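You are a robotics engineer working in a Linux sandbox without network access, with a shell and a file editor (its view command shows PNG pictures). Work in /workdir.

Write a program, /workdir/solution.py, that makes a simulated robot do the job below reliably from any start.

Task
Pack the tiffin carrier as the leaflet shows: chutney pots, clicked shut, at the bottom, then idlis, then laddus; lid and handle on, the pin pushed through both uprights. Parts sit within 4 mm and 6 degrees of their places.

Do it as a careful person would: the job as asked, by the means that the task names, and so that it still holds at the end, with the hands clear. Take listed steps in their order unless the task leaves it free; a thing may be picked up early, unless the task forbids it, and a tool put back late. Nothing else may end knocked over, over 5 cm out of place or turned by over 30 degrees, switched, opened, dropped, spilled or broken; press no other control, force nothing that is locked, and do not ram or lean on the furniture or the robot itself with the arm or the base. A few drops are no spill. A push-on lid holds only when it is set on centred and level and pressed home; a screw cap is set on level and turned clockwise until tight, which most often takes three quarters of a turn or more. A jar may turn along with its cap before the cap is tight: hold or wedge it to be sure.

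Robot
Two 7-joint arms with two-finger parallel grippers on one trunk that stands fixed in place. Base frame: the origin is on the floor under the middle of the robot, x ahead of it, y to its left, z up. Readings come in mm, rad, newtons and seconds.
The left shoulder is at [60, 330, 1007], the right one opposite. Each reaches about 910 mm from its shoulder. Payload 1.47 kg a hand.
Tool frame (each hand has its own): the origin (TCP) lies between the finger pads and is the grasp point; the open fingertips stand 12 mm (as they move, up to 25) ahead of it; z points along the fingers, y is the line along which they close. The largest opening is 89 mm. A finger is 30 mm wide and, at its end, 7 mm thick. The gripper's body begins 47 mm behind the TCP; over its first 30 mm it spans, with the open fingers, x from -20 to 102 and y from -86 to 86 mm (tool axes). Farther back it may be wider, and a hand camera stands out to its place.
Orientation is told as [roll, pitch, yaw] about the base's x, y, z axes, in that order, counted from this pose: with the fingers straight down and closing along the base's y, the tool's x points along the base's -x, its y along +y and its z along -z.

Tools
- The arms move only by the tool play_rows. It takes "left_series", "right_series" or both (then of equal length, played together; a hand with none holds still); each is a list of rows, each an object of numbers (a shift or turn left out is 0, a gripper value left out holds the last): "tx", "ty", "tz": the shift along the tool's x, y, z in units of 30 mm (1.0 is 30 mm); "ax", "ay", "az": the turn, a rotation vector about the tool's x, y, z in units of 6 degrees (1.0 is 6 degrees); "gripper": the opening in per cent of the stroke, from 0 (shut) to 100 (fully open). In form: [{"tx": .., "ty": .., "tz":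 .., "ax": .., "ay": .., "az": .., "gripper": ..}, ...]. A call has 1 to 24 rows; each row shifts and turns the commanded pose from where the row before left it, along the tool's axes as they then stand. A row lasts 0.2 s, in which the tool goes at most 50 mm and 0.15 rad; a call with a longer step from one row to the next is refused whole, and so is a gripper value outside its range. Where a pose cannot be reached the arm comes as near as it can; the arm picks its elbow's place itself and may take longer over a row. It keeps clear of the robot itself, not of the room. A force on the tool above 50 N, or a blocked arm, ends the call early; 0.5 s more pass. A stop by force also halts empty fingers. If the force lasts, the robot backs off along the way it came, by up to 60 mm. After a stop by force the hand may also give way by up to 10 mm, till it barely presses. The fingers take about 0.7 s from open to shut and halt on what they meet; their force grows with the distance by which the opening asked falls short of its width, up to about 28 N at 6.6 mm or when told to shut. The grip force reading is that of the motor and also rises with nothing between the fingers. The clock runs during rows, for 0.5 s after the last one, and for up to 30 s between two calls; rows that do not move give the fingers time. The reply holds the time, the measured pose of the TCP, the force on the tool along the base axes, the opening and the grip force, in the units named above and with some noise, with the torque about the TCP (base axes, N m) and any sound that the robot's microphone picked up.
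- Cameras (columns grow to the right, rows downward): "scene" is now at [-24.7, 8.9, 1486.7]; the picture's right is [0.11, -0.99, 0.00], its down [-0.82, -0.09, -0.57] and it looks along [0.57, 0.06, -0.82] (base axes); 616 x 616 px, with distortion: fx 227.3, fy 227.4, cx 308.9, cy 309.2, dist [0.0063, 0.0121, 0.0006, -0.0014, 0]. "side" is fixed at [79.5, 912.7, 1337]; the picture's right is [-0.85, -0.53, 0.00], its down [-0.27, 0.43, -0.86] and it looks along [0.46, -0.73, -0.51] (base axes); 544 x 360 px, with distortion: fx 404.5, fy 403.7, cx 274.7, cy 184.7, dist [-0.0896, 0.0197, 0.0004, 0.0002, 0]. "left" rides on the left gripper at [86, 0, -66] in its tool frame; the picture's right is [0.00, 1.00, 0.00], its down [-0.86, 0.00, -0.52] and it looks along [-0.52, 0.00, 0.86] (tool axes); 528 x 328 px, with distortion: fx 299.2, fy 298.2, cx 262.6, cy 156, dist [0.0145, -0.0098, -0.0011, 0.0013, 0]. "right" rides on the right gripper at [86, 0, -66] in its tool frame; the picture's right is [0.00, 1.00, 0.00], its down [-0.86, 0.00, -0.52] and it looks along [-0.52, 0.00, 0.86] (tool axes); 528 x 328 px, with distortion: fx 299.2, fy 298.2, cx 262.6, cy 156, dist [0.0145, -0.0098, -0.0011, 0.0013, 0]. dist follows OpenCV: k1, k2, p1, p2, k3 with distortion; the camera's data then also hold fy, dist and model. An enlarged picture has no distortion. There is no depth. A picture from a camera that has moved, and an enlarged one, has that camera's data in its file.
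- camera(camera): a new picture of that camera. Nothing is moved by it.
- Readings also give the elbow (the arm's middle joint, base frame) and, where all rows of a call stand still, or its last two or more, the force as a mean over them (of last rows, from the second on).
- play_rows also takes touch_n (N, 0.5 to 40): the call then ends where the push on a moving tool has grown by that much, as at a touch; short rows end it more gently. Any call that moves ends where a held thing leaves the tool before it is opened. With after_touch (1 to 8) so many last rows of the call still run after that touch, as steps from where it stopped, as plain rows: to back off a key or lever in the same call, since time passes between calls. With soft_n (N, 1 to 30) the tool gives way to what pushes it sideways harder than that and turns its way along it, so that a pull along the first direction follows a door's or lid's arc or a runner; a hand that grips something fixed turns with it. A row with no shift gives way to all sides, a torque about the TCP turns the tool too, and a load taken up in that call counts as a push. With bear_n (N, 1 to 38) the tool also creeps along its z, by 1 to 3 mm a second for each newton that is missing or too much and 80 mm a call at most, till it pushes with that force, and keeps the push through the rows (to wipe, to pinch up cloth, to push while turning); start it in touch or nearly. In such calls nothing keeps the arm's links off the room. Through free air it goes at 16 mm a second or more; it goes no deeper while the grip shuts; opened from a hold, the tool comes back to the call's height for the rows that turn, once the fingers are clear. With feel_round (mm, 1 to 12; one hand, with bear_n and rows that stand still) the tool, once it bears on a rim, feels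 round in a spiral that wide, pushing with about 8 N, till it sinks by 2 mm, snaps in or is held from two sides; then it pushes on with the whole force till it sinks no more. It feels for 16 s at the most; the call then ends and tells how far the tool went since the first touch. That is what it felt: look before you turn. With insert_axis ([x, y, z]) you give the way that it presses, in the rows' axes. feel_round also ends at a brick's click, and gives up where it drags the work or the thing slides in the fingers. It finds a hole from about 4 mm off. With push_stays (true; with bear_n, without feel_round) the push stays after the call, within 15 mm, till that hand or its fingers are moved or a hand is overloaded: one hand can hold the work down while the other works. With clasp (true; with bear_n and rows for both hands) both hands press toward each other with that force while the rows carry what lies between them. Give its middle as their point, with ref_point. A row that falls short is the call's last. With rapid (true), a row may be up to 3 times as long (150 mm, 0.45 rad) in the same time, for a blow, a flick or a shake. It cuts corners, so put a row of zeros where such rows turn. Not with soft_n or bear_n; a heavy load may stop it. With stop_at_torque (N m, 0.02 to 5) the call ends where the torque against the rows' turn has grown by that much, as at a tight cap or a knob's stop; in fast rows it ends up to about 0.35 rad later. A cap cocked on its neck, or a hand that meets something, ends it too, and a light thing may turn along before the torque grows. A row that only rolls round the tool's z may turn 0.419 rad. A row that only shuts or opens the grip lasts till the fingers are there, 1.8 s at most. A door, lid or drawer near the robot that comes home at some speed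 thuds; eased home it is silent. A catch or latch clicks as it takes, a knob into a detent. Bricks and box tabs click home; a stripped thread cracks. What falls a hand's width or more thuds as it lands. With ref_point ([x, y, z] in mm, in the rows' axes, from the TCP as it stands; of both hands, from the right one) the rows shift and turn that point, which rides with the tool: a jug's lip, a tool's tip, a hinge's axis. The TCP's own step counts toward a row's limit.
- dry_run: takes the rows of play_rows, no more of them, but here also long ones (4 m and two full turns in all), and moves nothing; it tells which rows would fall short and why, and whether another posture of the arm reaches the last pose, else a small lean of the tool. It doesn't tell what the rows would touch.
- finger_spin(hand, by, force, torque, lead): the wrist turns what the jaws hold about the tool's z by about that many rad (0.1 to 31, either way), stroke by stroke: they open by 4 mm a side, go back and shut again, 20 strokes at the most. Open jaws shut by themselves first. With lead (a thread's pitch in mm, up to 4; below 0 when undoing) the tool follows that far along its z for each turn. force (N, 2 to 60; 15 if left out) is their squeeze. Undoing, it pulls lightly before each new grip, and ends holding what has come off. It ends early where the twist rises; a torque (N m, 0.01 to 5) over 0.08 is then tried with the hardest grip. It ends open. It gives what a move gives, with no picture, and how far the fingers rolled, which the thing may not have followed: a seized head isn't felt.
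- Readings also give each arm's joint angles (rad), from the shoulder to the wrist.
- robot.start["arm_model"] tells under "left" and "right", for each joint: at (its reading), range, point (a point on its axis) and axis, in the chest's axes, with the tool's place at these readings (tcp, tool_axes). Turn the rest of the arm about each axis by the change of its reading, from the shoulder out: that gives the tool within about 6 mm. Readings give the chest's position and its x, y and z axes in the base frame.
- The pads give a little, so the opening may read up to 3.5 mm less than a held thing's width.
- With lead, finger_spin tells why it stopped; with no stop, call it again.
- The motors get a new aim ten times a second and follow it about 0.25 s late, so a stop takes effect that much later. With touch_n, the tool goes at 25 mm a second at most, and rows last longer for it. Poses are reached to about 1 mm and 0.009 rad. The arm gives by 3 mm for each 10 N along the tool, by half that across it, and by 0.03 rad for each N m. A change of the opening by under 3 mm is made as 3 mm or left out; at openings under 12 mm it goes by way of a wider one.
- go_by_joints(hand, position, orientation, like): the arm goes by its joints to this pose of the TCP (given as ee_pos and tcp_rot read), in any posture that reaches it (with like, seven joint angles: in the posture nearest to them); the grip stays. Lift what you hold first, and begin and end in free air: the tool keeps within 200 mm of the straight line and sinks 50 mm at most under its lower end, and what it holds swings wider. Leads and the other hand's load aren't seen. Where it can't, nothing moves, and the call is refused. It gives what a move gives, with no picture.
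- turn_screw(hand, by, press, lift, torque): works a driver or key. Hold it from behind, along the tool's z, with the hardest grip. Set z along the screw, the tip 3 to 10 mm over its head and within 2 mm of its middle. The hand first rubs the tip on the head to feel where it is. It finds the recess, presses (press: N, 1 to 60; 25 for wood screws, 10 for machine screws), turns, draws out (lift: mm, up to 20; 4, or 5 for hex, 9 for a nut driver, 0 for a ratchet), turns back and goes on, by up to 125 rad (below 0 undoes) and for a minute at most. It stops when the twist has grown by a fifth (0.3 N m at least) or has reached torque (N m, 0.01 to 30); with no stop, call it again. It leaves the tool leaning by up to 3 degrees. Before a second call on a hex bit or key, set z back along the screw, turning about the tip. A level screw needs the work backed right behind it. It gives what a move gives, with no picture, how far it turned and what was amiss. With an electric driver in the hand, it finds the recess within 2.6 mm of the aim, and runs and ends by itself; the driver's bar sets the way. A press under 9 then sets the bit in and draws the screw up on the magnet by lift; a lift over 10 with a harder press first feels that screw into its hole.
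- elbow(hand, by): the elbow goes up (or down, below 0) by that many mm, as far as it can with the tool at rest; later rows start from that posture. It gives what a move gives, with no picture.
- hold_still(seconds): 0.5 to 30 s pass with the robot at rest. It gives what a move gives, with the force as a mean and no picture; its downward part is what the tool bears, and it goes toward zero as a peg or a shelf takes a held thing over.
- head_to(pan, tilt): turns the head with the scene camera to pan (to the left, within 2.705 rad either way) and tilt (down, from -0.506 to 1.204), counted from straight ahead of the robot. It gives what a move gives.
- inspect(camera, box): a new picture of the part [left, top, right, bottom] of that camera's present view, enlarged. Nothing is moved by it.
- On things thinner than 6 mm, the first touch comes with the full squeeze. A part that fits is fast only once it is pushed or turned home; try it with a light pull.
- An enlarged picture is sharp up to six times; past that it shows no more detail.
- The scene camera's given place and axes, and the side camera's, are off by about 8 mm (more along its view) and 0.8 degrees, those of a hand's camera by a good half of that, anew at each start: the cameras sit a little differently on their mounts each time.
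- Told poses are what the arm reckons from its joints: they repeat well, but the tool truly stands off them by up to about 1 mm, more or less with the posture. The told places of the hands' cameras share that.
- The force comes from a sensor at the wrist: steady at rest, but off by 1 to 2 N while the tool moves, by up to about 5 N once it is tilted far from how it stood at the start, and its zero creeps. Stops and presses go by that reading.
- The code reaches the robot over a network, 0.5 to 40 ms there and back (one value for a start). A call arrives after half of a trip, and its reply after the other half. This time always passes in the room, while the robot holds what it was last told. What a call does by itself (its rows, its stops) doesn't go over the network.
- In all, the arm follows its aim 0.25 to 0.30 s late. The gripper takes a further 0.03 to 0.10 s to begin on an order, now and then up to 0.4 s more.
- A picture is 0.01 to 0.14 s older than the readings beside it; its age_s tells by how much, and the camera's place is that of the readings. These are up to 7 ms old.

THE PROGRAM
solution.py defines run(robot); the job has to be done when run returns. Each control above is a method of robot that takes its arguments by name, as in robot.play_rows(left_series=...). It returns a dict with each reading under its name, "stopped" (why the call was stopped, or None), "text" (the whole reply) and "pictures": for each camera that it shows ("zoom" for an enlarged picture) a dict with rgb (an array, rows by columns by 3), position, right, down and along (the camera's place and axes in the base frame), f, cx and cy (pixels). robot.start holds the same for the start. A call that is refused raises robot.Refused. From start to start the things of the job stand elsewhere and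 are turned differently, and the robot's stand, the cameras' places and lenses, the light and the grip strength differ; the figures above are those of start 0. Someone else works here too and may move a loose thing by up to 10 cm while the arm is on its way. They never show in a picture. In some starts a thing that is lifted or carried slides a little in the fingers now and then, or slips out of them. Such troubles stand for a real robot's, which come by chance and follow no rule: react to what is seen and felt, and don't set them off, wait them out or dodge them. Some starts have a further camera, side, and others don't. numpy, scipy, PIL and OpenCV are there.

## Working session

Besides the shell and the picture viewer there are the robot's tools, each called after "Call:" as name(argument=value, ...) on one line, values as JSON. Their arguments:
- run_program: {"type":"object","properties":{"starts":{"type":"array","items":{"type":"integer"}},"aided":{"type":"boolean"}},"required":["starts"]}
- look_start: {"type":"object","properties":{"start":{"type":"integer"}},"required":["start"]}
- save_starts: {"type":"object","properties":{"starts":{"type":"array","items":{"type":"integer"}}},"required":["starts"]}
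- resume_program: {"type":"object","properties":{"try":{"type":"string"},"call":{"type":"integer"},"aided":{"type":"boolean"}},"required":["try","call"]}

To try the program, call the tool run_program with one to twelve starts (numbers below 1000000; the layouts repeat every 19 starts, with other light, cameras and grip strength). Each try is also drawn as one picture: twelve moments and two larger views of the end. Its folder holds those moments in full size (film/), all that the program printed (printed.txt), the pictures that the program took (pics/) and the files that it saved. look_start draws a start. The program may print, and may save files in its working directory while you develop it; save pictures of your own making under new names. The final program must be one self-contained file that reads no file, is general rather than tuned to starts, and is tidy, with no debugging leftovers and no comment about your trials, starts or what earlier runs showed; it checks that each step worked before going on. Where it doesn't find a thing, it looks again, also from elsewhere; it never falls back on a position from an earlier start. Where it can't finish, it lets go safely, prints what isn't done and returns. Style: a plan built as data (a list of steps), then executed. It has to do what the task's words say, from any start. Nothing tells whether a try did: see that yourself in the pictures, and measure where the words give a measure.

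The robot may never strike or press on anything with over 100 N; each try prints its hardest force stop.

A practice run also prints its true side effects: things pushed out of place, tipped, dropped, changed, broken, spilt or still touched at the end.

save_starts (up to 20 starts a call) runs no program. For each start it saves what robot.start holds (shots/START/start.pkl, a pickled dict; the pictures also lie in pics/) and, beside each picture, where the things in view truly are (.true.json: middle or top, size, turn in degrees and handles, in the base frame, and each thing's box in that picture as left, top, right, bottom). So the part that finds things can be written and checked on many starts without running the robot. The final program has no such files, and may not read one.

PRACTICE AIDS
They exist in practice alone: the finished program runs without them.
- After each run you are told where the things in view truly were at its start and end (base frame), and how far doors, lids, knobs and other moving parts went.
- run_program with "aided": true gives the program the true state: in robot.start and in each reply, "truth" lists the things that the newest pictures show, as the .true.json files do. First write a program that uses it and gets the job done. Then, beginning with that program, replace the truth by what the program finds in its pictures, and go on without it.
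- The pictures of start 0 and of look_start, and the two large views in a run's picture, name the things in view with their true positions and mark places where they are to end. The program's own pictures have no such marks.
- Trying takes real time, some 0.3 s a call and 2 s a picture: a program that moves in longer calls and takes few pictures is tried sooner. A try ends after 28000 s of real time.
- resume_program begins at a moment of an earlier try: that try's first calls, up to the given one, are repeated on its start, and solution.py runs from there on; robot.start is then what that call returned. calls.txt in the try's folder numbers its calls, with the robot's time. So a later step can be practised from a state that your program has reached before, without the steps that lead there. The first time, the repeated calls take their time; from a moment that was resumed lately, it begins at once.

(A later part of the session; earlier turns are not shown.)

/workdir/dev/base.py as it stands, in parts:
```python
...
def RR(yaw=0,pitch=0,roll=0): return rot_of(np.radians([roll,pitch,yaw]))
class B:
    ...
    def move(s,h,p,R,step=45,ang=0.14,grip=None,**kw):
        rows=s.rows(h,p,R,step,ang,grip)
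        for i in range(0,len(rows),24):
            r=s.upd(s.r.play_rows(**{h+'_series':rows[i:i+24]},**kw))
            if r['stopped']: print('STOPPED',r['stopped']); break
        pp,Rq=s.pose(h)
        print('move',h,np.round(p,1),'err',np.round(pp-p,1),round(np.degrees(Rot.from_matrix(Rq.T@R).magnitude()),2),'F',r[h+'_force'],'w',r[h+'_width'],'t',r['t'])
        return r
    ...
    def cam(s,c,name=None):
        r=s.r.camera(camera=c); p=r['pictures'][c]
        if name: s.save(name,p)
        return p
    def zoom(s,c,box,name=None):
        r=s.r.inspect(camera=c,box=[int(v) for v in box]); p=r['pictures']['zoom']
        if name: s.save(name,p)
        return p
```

View /workdir/runs/002_start0/film.png

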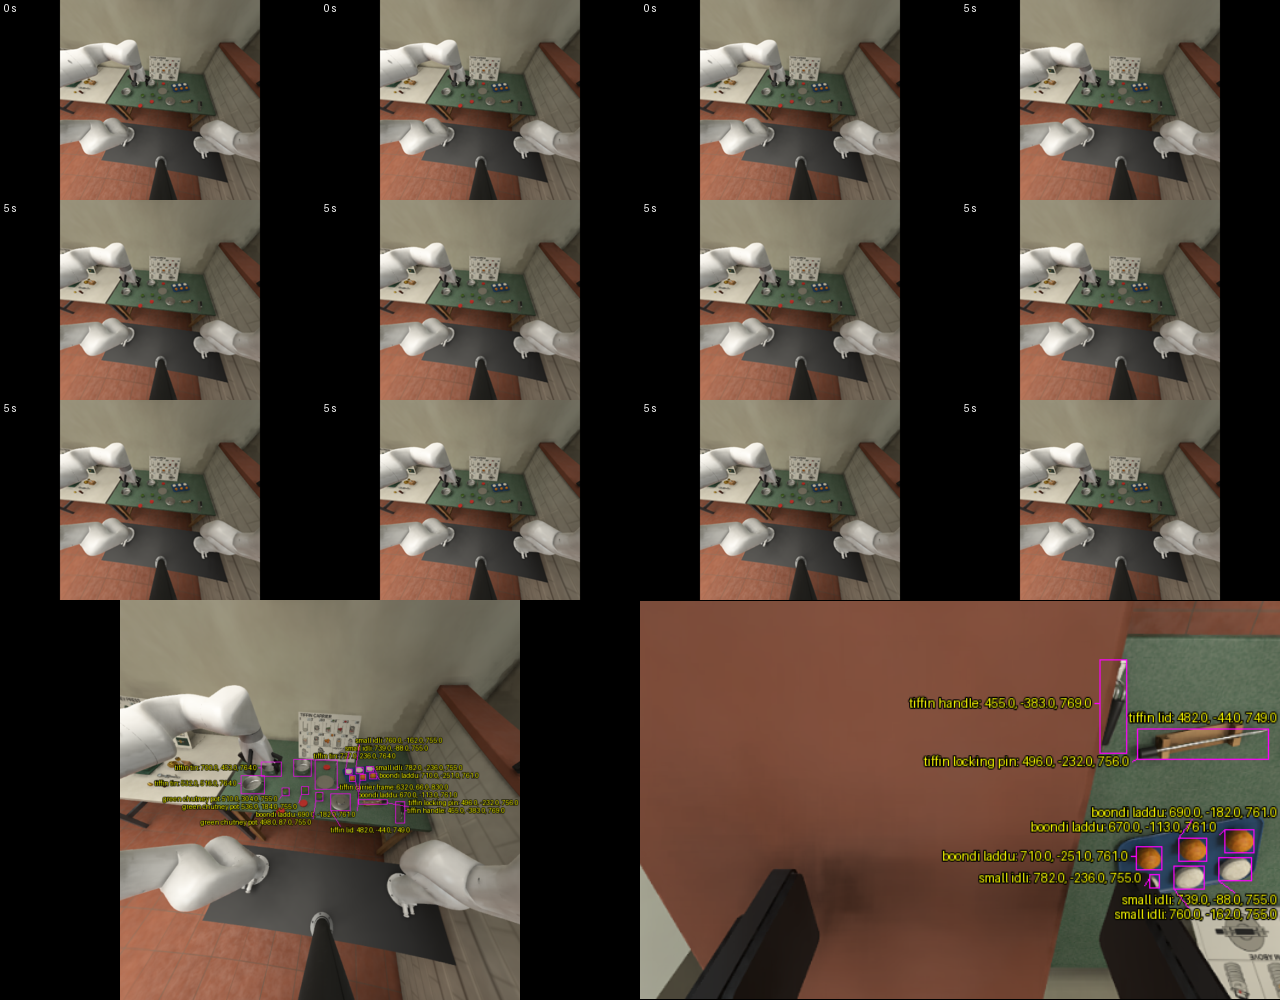

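```bash
cd /workdir; cat > dev/mont.py <<'EOF'
import sys,cv2,numpy as np
# mont.py out cols scale [r] files...
out,cols,sc=sys.argv[1],int(sys.argv[2]),float(sys.argv[3]); fs=sys.argv[4:]
rot=False
if fs[0]=='r': rot=True; fs=fs[1:]
ims=[]
for f in fs:
    im=cv2.imread(f)
    if rot: im=im[::-1,::-1].copy()
    im=cv2.resize(im,None,fx=sc,fy=sc,interpolation=cv2.INTER_CUBIC if sc>=1 else cv2.INTER_AREA)
    cv2.putText(im,'/'.join(f.split('/')[-1:]),(3,12),0,0.45,(0,255,255),1); ims.append(im)
H=max(i.shape[0] for i in ims);W=max(i.shape[1] for i in ims)
rows=-(-len(ims)//cols); M=np.zeros((rows*H,cols*W,3),np.uint8)
for k,i in enumerate(ims): M[k//cols*H:k//cols*H+i.shape[0],k%cols*W:k%cols*W+i.shape[1]]=i
cv2.imwrite(out,M)
EOF
P=runs/002_start0/pics; python3 dev/mont.py /tmp/a.png 2 1.3 $P/001_zoom.png $P/011_zoom.png; python3 dev/mont.py /tmp/b.png 2 1.4 r $P/003_left.png $P/005_zoom.png $P/007_left.png $P/008_zoom.png;  python3 dev/mont.py /tmp/c.png 2 1.4 $P/012_zoom.png $P/013_zoom.png
```

```text
(no output)
```

View /tmp/a.png

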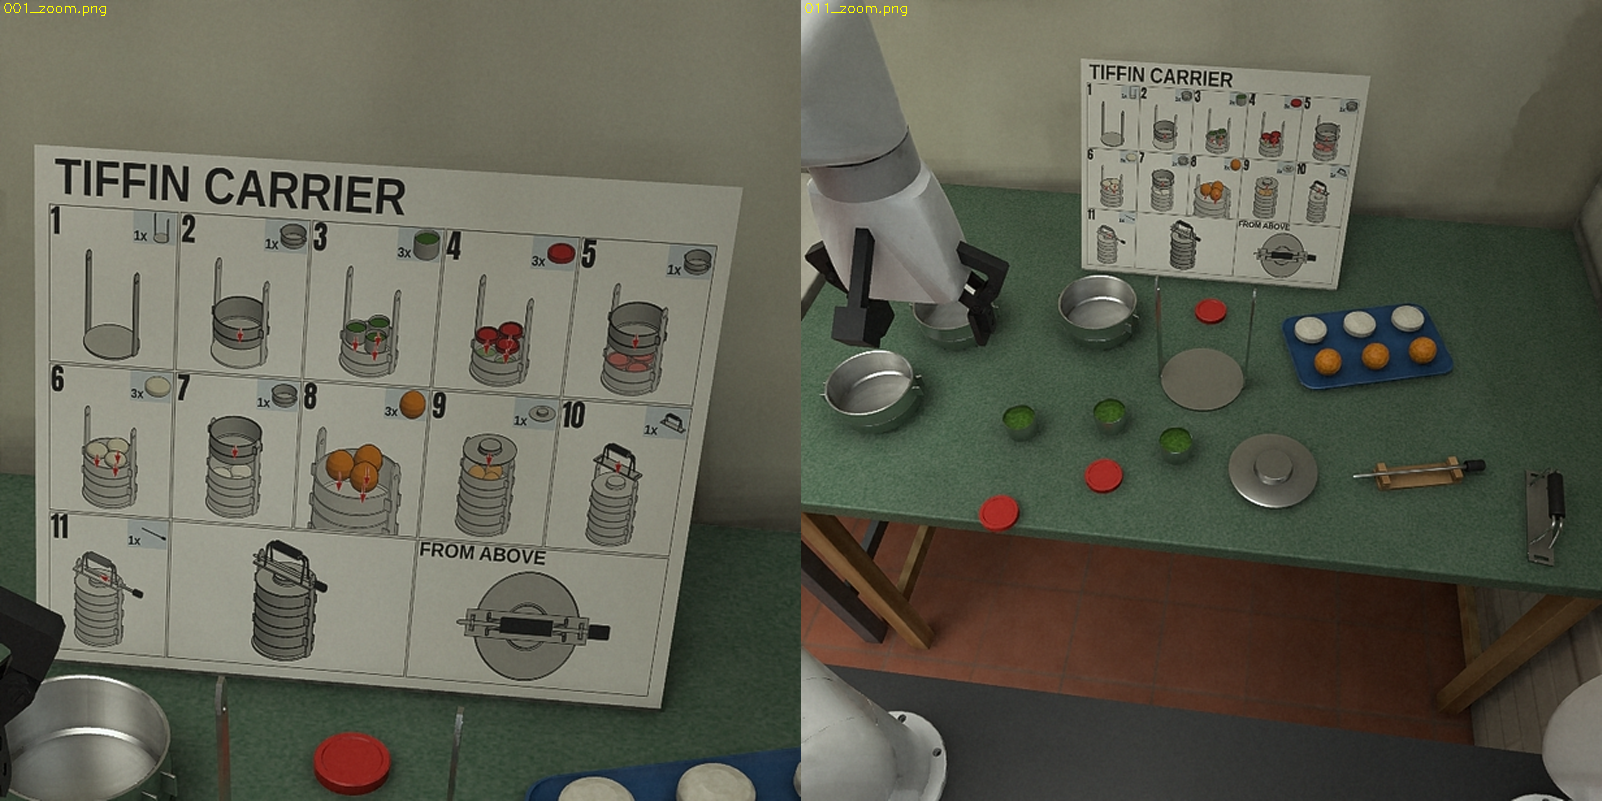

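View /tmp/b.png

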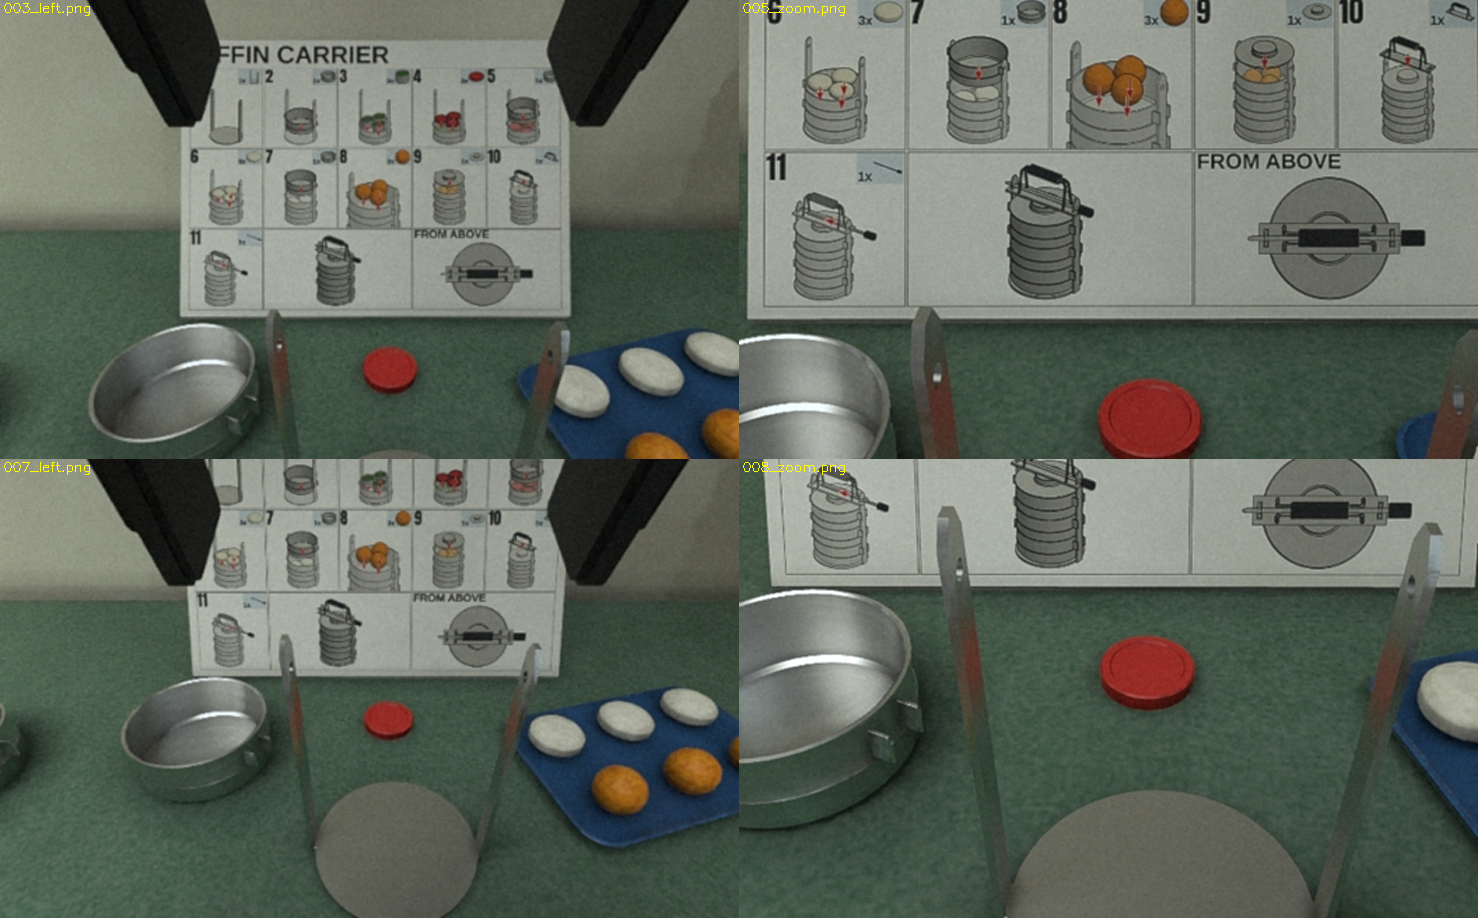

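View /tmp/c.png

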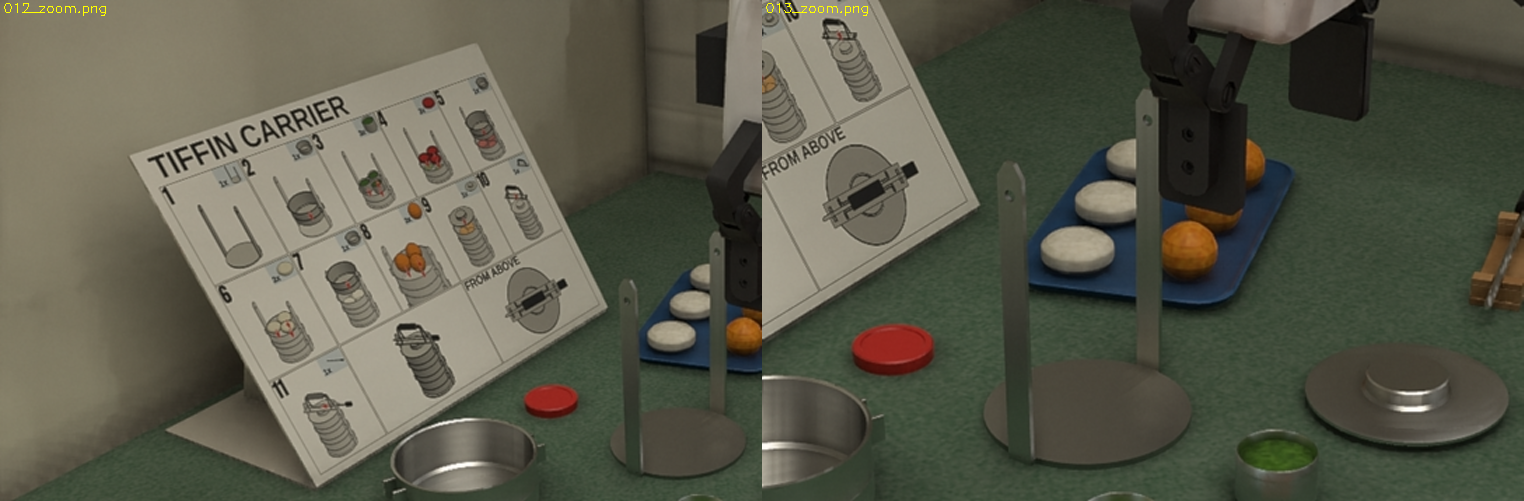

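```bash
cd /workdir; cat >> dev/base.py <<'EOF'
def project(pic,P):
    d=np.atleast_2d(P)-np.array(pic['position']); x=d@pic['right'];y=d@pic['down'];z=d@pic['along']
    return np.c_[pic['cx']+pic['f']*x/z,pic['cy']+pic.get('fy',pic['f'])*y/z]
CAMP=np.array([86,0,-66.]); CAMA=np.array([-0.5171,0,0.856])
def lookpose(target,dist,yaw,pitch):
    R=RR(yaw,pitch); return np.array(target)-R@(CAMP+CAMA*dist),R
def zoomat(b,c,pic,P,size,name=None):
    u,v=project(pic,P)[0]; d=(np.array(P)-pic['position'])@pic['along']; H,W=pic['rgb'].shape[:2]
    hh=size/2*pic['f']/d; hw=hh*W/H
    u=np.clip(u,hw,W-hw);v=np.clip(v,hh,H-hh)
    return b.zoom(c,[max(0,u-hw),max(0,v-hh),min(W,u+hw),min(H,v+hh)],name)
EOF
cat > dev/e2.py <<'EOF'
def run(robot):
    b=B(robot)
    b.move('left',[600,80,1030],RR(0,-30))
    b.move('left',[700,80,1010],RR(0,-30))
    p=b.cam('left','leaf')
    b.move('left',[600,80,1030],RR(0,-30))
    p=b.cam('left')
    # panels, picture upside down
    for nm,(u,v) in dict(p1=(226,105),p2=(302,105),p3=(374,105),p4=(448,105),p5=(523,105),p6=(226,188),p7=(302,188),p8=(374,188),p9=(448,188),p10=(523,188),p11=(226,268),fin=(338,268),top=(487,268)).items():
        u=528-u/1.4;v=328-v/1.4
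        b.zoom('left',[u-48,v-30,u+48,v+30],nm)
    b.move('left',[450,330,1050],RR(0,0))
    for nm,T,s,yaw,pitch in [('tin_a',[532,516,764],150,0,31),('tin_b',[532,516,764],150,0,0),('tin_c',[532,516,764],100,70,-25),('pot_a',[510,304,755],70,0,31),('pot_b',[510,304,755],70,0,-20)]:
        q,R=lookpose(T,260,yaw,pitch); b.move('left',q,R); p=b.cam('left'); zoomat(b,'left',p,T,s,nm)
    b.move('left',[450,400,1050],RR(0,0))
    p=b.cam('side'); zoomat(b,'side',p,[450,400,1130],330,'grip_a')
    p=b.cam('scene'); zoomat(b,'scene',p,[450,400,1130],330,'grip_b')
    b.move('right',[400,-576,1250],RR(0,0))
    b.move('right',[450,-250,1250],RR(0,0))
    b.move('right',[450,-250,1050],RR(0,0))
    for nm,T,s,yaw,pitch in [('h_a',[455,-383,764],150,0,31),('h_b',[455,-383,770],110,-60,-10),('pin_a',[496,-232,756],130,0,31),('pin_b',[496,-232,756],130,0,0),('lid_a',[482,-44,750],130,0,-5),('food',[720,-170,755],130,0,-5)]:
        q,R=lookpose(T,260,yaw,pitch); b.move('right',q,R); p=b.cam('right'); zoomat(b,'right',p,T,s,nm)
EOF
cat dev/base.py dev/e2.py > solution.py
```

```text
(no output)
```

Call:
run_program(starts=[0])

```text
start 0: the program ran to its end; ended at 36 s after 60 calls; force stops 0; side effects: none; picture: runs/003_start0/film.png
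truly, at the start (base frame, mm): tiffin carrier frame middle [632.0, 66.0, 830.0], turned -94.0 degrees; tiffin tin middle [727.0, 236.0, 764.0], turned -114.0 degrees; tiffin tin middle [700.0, 453.0, 764.0], turned -94.0 degrees; tiffin tin middle [532.0, 516.0, 764.0], turned 103.0 degrees; green chutney pot middle [510.0, 304.0, 755.0], turned 73.0 degrees; small idli middle [739.0, -88.0, 755.0], turned -74.0 degrees; boondi laddu middle [670.0, -113.0, 761.0], turned -74.0 degrees; green chutney pot middle [536.0, 184.0, 755.0], turned 71.0 degrees; small idli middle [760.0, -162.0, 755.0], turned -74.0 degrees; boondi laddu middle [690.0, -182.0, 761.0], turned -74.0 degrees; green chutney pot middle [498.0, 87.0, 755.0], turned -150.0 degrees; small idli middle [782.0, -236.0, 755.0], turned -74.0 degrees; boondi laddu middle [710.0, -251.0, 761.0], turned -74.0 degrees; tiffin lid middle [482.0, -44.0, 749.0], turned 0.0 degrees; tiffin handle middle [455.0, -383.0, 769.0], turned -8.0 degrees; tiffin locking pin middle [496.0, -232.0, 756.0], turned -169.0 degrees
truly, at the end (base frame, mm): tiffin carrier frame middle [632.0, 66.0, 830.0], turned -94.0 degrees; tiffin tin middle [727.0, 236.0, 764.0], turned -114.0 degrees; tiffin tin middle [700.0, 453.0, 764.0], turned -94.0 degrees; tiffin tin middle [532.0, 516.0, 764.0], turned 103.0 degrees; green chutney pot middle [510.0, 304.0, 755.0], turned 73.0 degrees; small idli middle [739.0, -88.0, 755.0], turned -74.0 degrees; boondi laddu middle [670.0, -113.0, 761.0], turned -74.0 degrees; green chutney pot middle [536.0, 184.0, 755.0], turned 71.0 degrees; small idli middle [760.0, -162.0, 755.0], turned -74.0 degrees; boondi laddu middle [690.0, -182.0, 761.0], turned -74.0 degrees; green chutney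 pot middle [498.0, 87.0, 755.0], turned -150.0 degrees; small idli middle [782.0, -236.0, 755.0], turned -74.0 degrees; boondi laddu middle [710.0, -251.0, 761.0], turned -74.0 degrees; tiffin lid middle [482.0, -44.0, 749.0], turned 0.0 degrees; tiffin handle middle [455.0, -383.0, 769.0], turned -8.0 degrees; tiffin locking pin middle [496.0, -232.0, 756.0], turned -169.0 degrees
move left [ 600   80 1030] err [ 0.  -0.4  0.1] 0.38 F [-0.1, 0.1, -0.2] w 88.8 t 1.9
move left [ 700   80 1010] err [0.8 0.7 0. ] 0.33 F [-0.1, -0.2, -0.1] w 88.8 t 3.3
move left [ 600   80 1030] err [-0.8 -0.3  1.1] 0.23 F [-0.1, -0.1, 0.1] w 88.8 t 4.6
move left [ 450  330 1050] err [-0.4 -0.3 -0.5] 0.26 F [0.1, -0.1, -0.1] w 88.8 t 6.9
move left [571.1 516.  923.1] err [ 0.1  0.4 -1. ] 0.33 F [0.6, -0.2, 0.0] w 88.8 t 9.0
move left [483.6 516.  920.6] err [-0.3  0.4  0.1] 0.17 F [0.1, 0.3, 0.0] w 88.8 t 10.5
move left [494.4 412.6 885.4] err [-0.6  0.5  0.8] 0.23 F [-0.5, 0.5, -0.1] w 88.8 t 13.1
move left [549.1 304.  914.1] err [-0.3  0.3 -0.8] 0.56 F [0.3, 0.0, -0.1] w 88.8 t 15.8
move left [410.9 304.  885.5] err [ 0.5 -0.6 -0.2] 0.24 F [-0.3, -0.1, -0.1] w 88.8 t 17.8
move left [ 450  400 1050] err [-0.6 -0.3  0.1] 0.38 F [0.0, 0.0, 0.0] w 88.8 t 19.4
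move right [ 400 -576 1250] err [ 0.2 -0.3  0. ] 0.17 F [-0.1, -0.1, -0.2] w 88.8 t 20.5
move right [ 450 -250 1250] err [-1.   0.8 -0.3] 0.24 F [-0.1, -0.3, 0.1] w 88.8 t 23.1
move right [ 450 -250 1050] err [-0.1 -1.   0.2] 0.21 F [-0.3, -0.3, -0.1] w 88.8 t 24.6
move right [ 494.1 -383.   923.1] err [ 0.3  1.3 -1. ] 0.2 F [-0.2, -0.1, -0.5] w 88.8 t 26.1
move right [ 417.6 -318.1  915.8] err [ 8.6 -6.7  1.3] 7.7 F [0.0, 0.0, 0.4] w 88.8 t 28.6
move right [ 535.1 -232.   915.1] err [-0.5 -0.9 -0.5] 0.36 F [0.2, -0.3, -0.6] w 88.8 t 30.8
move right [ 447.6 -232.   912.6] err [-0.1  0.2  0. ] 0.35 F [-0.1, -0.2, 0.1] w 88.8 t 32.2
move right [420.1 -44.  901.7] err [ 0.6  1.1 -0.9] 0.36 F [0.1, 0.0, 0.0] w 88.8 t 33.9
move right [ 658.1 -170.   906.7] err [0.3 0.4 0.8] 0.39 F [0.3, 0.3, 0.1] w 88.8 t 35.7
```

```bash
cd /workdir/runs/003_start0; ls; python3 ../../dev/mont.py /tmp/a.png 3 1.1 r p1.png p2.png p3.png p4.png p5.png p6.png p8.png p9.png p10.png p11.png fin.png top.png;  python3 ../../dev/mont.py /tmp/b.png 3 1.1 r tin_a.png tin_b.png tin_c.png pot_a.png pot_b.png h_a.png h_b.png pin_a.png pin_b.png lid_a.png food.png; python3 ../../dev/mont.py /tmp/c.png 2 1.3 grip_a.png grip_b.png
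```

```text
calls.txt
film
film.png
fin.json
fin.png
food.json
food.png
grip_a.json
grip_a.png
grip_b.json
grip_b.png
h_a.json
h_a.png
h_b.json
h_b.png
leaf.json
leaf.png
lid_a.json
lid_a.png
p1.json
p1.png
p10.json
p10.png
p11.json
p11.png
p2.json
p2.png
p3.json
p3.png
p4.json
p4.png
p5.json
p5.png
p6.json
p6.png
p7.json
p7.png
p8.json
p8.png
p9.json
p9.png
pics
pin_a.json
pin_a.png
pin_b.json
pin_b.png
pot_a.json
pot_a.png
pot_b.json
pot_b.png
printed.txt
solution.py
tin_a.json
tin_a.png
tin_b.json
tin_b.png
tin_c.json
tin_c.png
top.json
top.png
```

View /tmp/a.png

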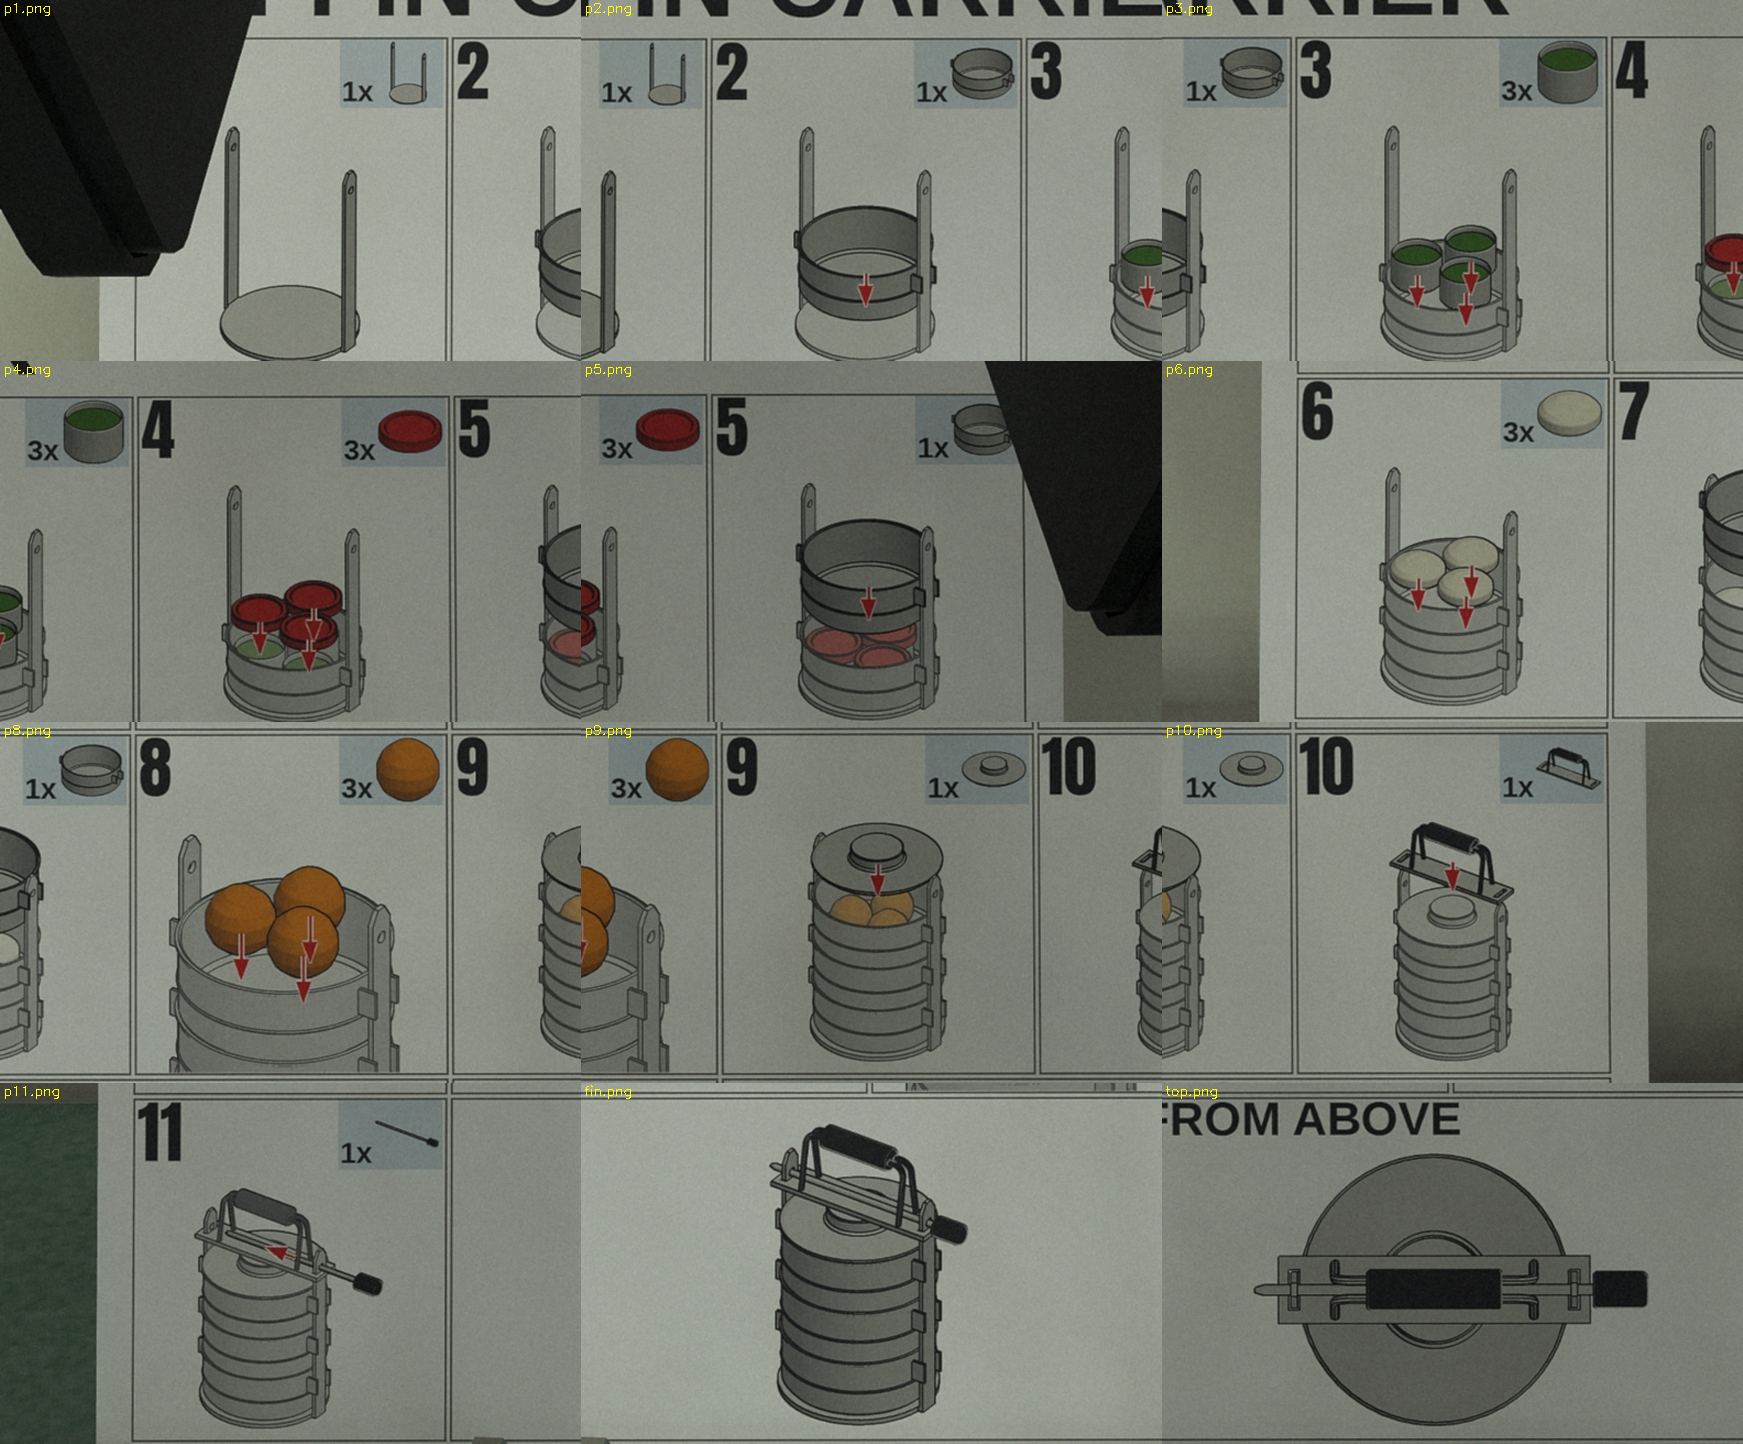

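View /tmp/b.png

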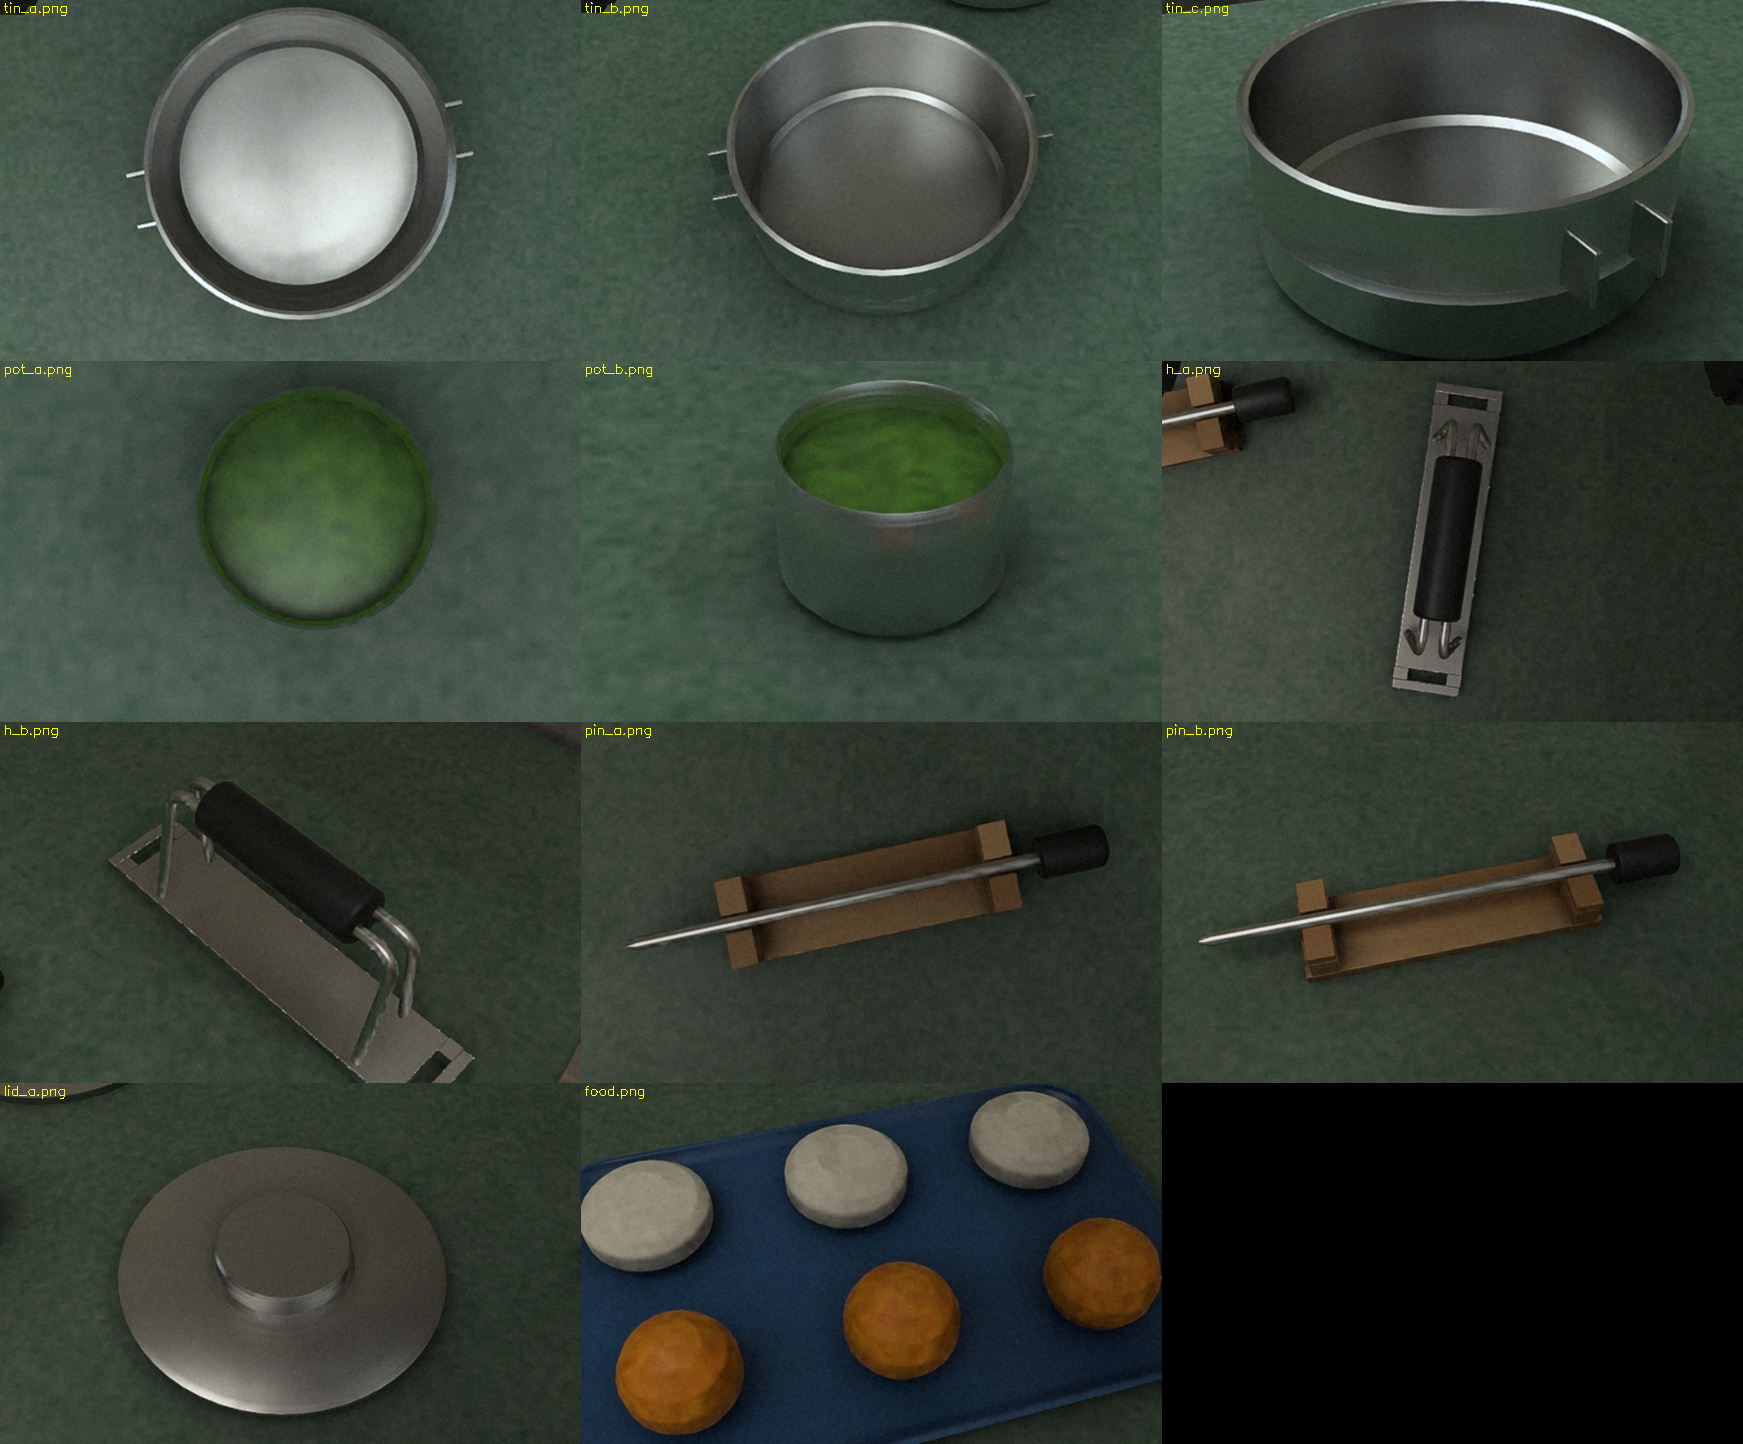

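View /tmp/c.png

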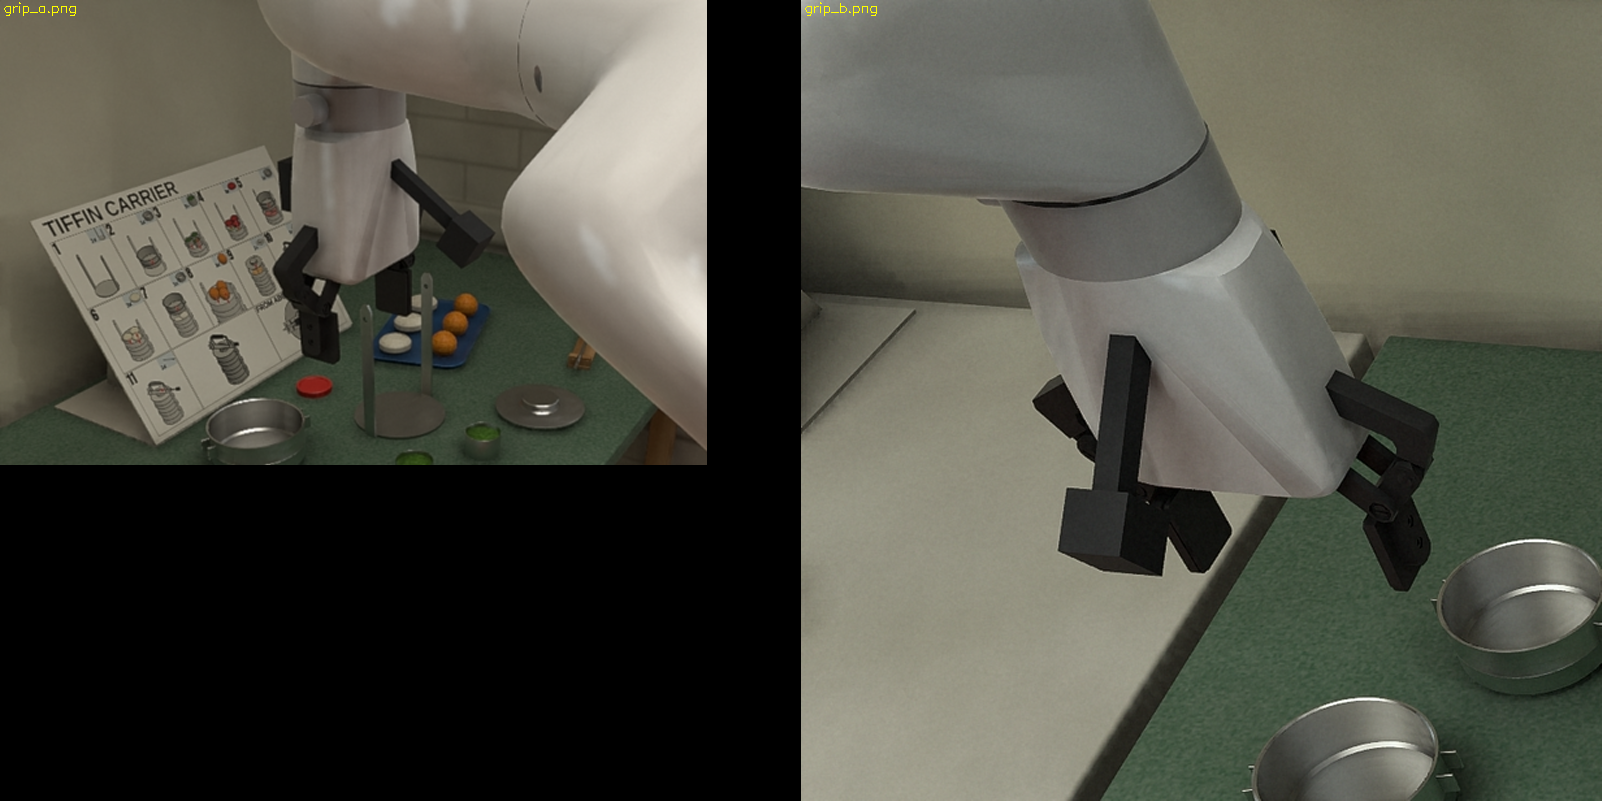

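```bash
cd /workdir; python3 -c "
import cv2,numpy as np,pickle
ims=[]
for i in range(19):
    s=pickle.load(open(f'shots/{i}/start.pkl','rb')); p=s['pictures']['scene']
    d=np.array([600,80,740])-p['position']; u=p['cx']+p['f']*(d@p['right'])/(d@p['along']); v=p['cy']+p['f']*(d@p['down'])/(d@p['along'])
    im=cv2.getRectSubPix(p['rgb'][:,:,::-1].copy(),(400,240),(u,v-10)); cv2.putText(im,str(i),(3,16),0,0.6,(0,255,255),2); ims.append(im)
    print(i,p['rgb'].shape,p['f'],s['pictures']['left']['f'],s['pictures']['right']['f'],s['pictures']['left']['rgb'].shape,s['pictures']['left']['dist'],np.round(p['position']))
ims.append(ims[0]*0)
cv2.imwrite('/tmp/a.png',np.vstack([np.hstack(ims[i:i+4]) for i in range(0,20,4)]))
"
```

```text
0 (616, 616, 3) 227.3 299.2 299.2 (328, 528, 3) [ 0.0145 -0.0098 -0.0011  0.0013  0.    ] [ -25.    9. 1487.]
1 (616, 616, 3) 275.8 299.2 299.2 (328, 528, 3) [ 0.0145 -0.0098 -0.0011  0.0013  0.    ] [ -13.   16. 1504.]
2 (616, 616, 3) 255.5 299.2 299.2 (328, 528, 3) [ 0.0145 -0.0098 -0.0011  0.0013  0.    ] [ -19.   21. 1497.]
3 (616, 616, 3) 238.0 299.2 299.2 (328, 528, 3) [ 0.0145 -0.0098 -0.0011  0.0013  0.    ] [ -32.   22. 1482.]
4 (616, 616, 3) 271.1 299.2 299.2 (328, 528, 3) [ 0.0145 -0.0098 -0.0011  0.0013  0.    ] [ -11.   -2. 1506.]
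5 (616, 616, 3) 311.1 299.2 299.2 (328, 528, 3) [ 0.0145 -0.0098 -0.0011  0.0013  0.    ] [ -19.    9. 1494.]
6 (616, 616, 3) 268.1 299.2 299.2 (328, 528, 3) [ 0.0145 -0.0098 -0.0011  0.0013  0.    ] [ -25.   10. 1486.]
7 (616, 616, 3) 264.8 299.2 299.2 (328, 528, 3) [ 0.0145 -0.0098 -0.0011  0.0013  0.    ] [ -24.   16. 1489.]
8 (616, 616, 3) 260.0 299.2 299.2 (328, 528, 3) [ 0.0145 -0.0098 -0.0011  0.0013  0.    ] [ -22.   21. 1493.]
9 (616, 616, 3) 248.3 299.2 299.2 (328, 528, 3) [ 0.0145 -0.0098 -0.0011  0.0013  0.    ] [ -19.   16. 1495.]
10 (616, 616, 3) 244.7 299.2 299.2 (328, 528, 3) [ 0.0145 -0.0098 -0.0011  0.0013  0.    ] [ -10.   12. 1509.]
11 (616, 616, 3) 235.6 299.2 299.2 (328, 528, 3) [ 0.0145 -0.0098 -0.0011  0.0013  0.    ] [ -20.    9. 1493.]
12 (616, 616, 3) 300.0 299.2 299.2 (328, 528, 3) [ 0.0145 -0.0098 -0.0011  0.0013  0.    ] [ -19.   14. 1495.]
13 (616, 616, 3) 278.8 299.2 299.2 (328, 528, 3) [ 0.0145 -0.0098 -0.0011  0.0013  0.    ] [ -24.   14. 1488.]
14 (616, 616, 3) 279.9 299.2 299.2 (328, 528, 3) [ 0.0145 -0.0098 -0.0011  0.0013  0.    ] [ -24.   17. 1489.]
15 (616, 616, 3) 308.8 299.2 299.2 (328, 528, 3) [ 0.0145 -0.0098 -0.0011  0.0013  0.    ] [ -20.   -0. 1492.]
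16 (616, 616, 3) 301.9 299.2 299.2 (328, 528, 3) [ 0.0145 -0.0098 -0.0011  0.0013  0.    ] [ -19.    6. 1494.]
17 (616, 616, 3) 311.8 299.2 299.2 (328, 528, 3) [ 0.0145 -0.0098 -0.0011  0.0013  0.    ] [ -22.    8. 1490.]
18 (616, 616, 3) 238.9 299.2 299.2 (328, 528, 3) [ 0.0145 -0.0098 -0.0011  0.0013  0.    ] [ -16.   13. 1499.]
```

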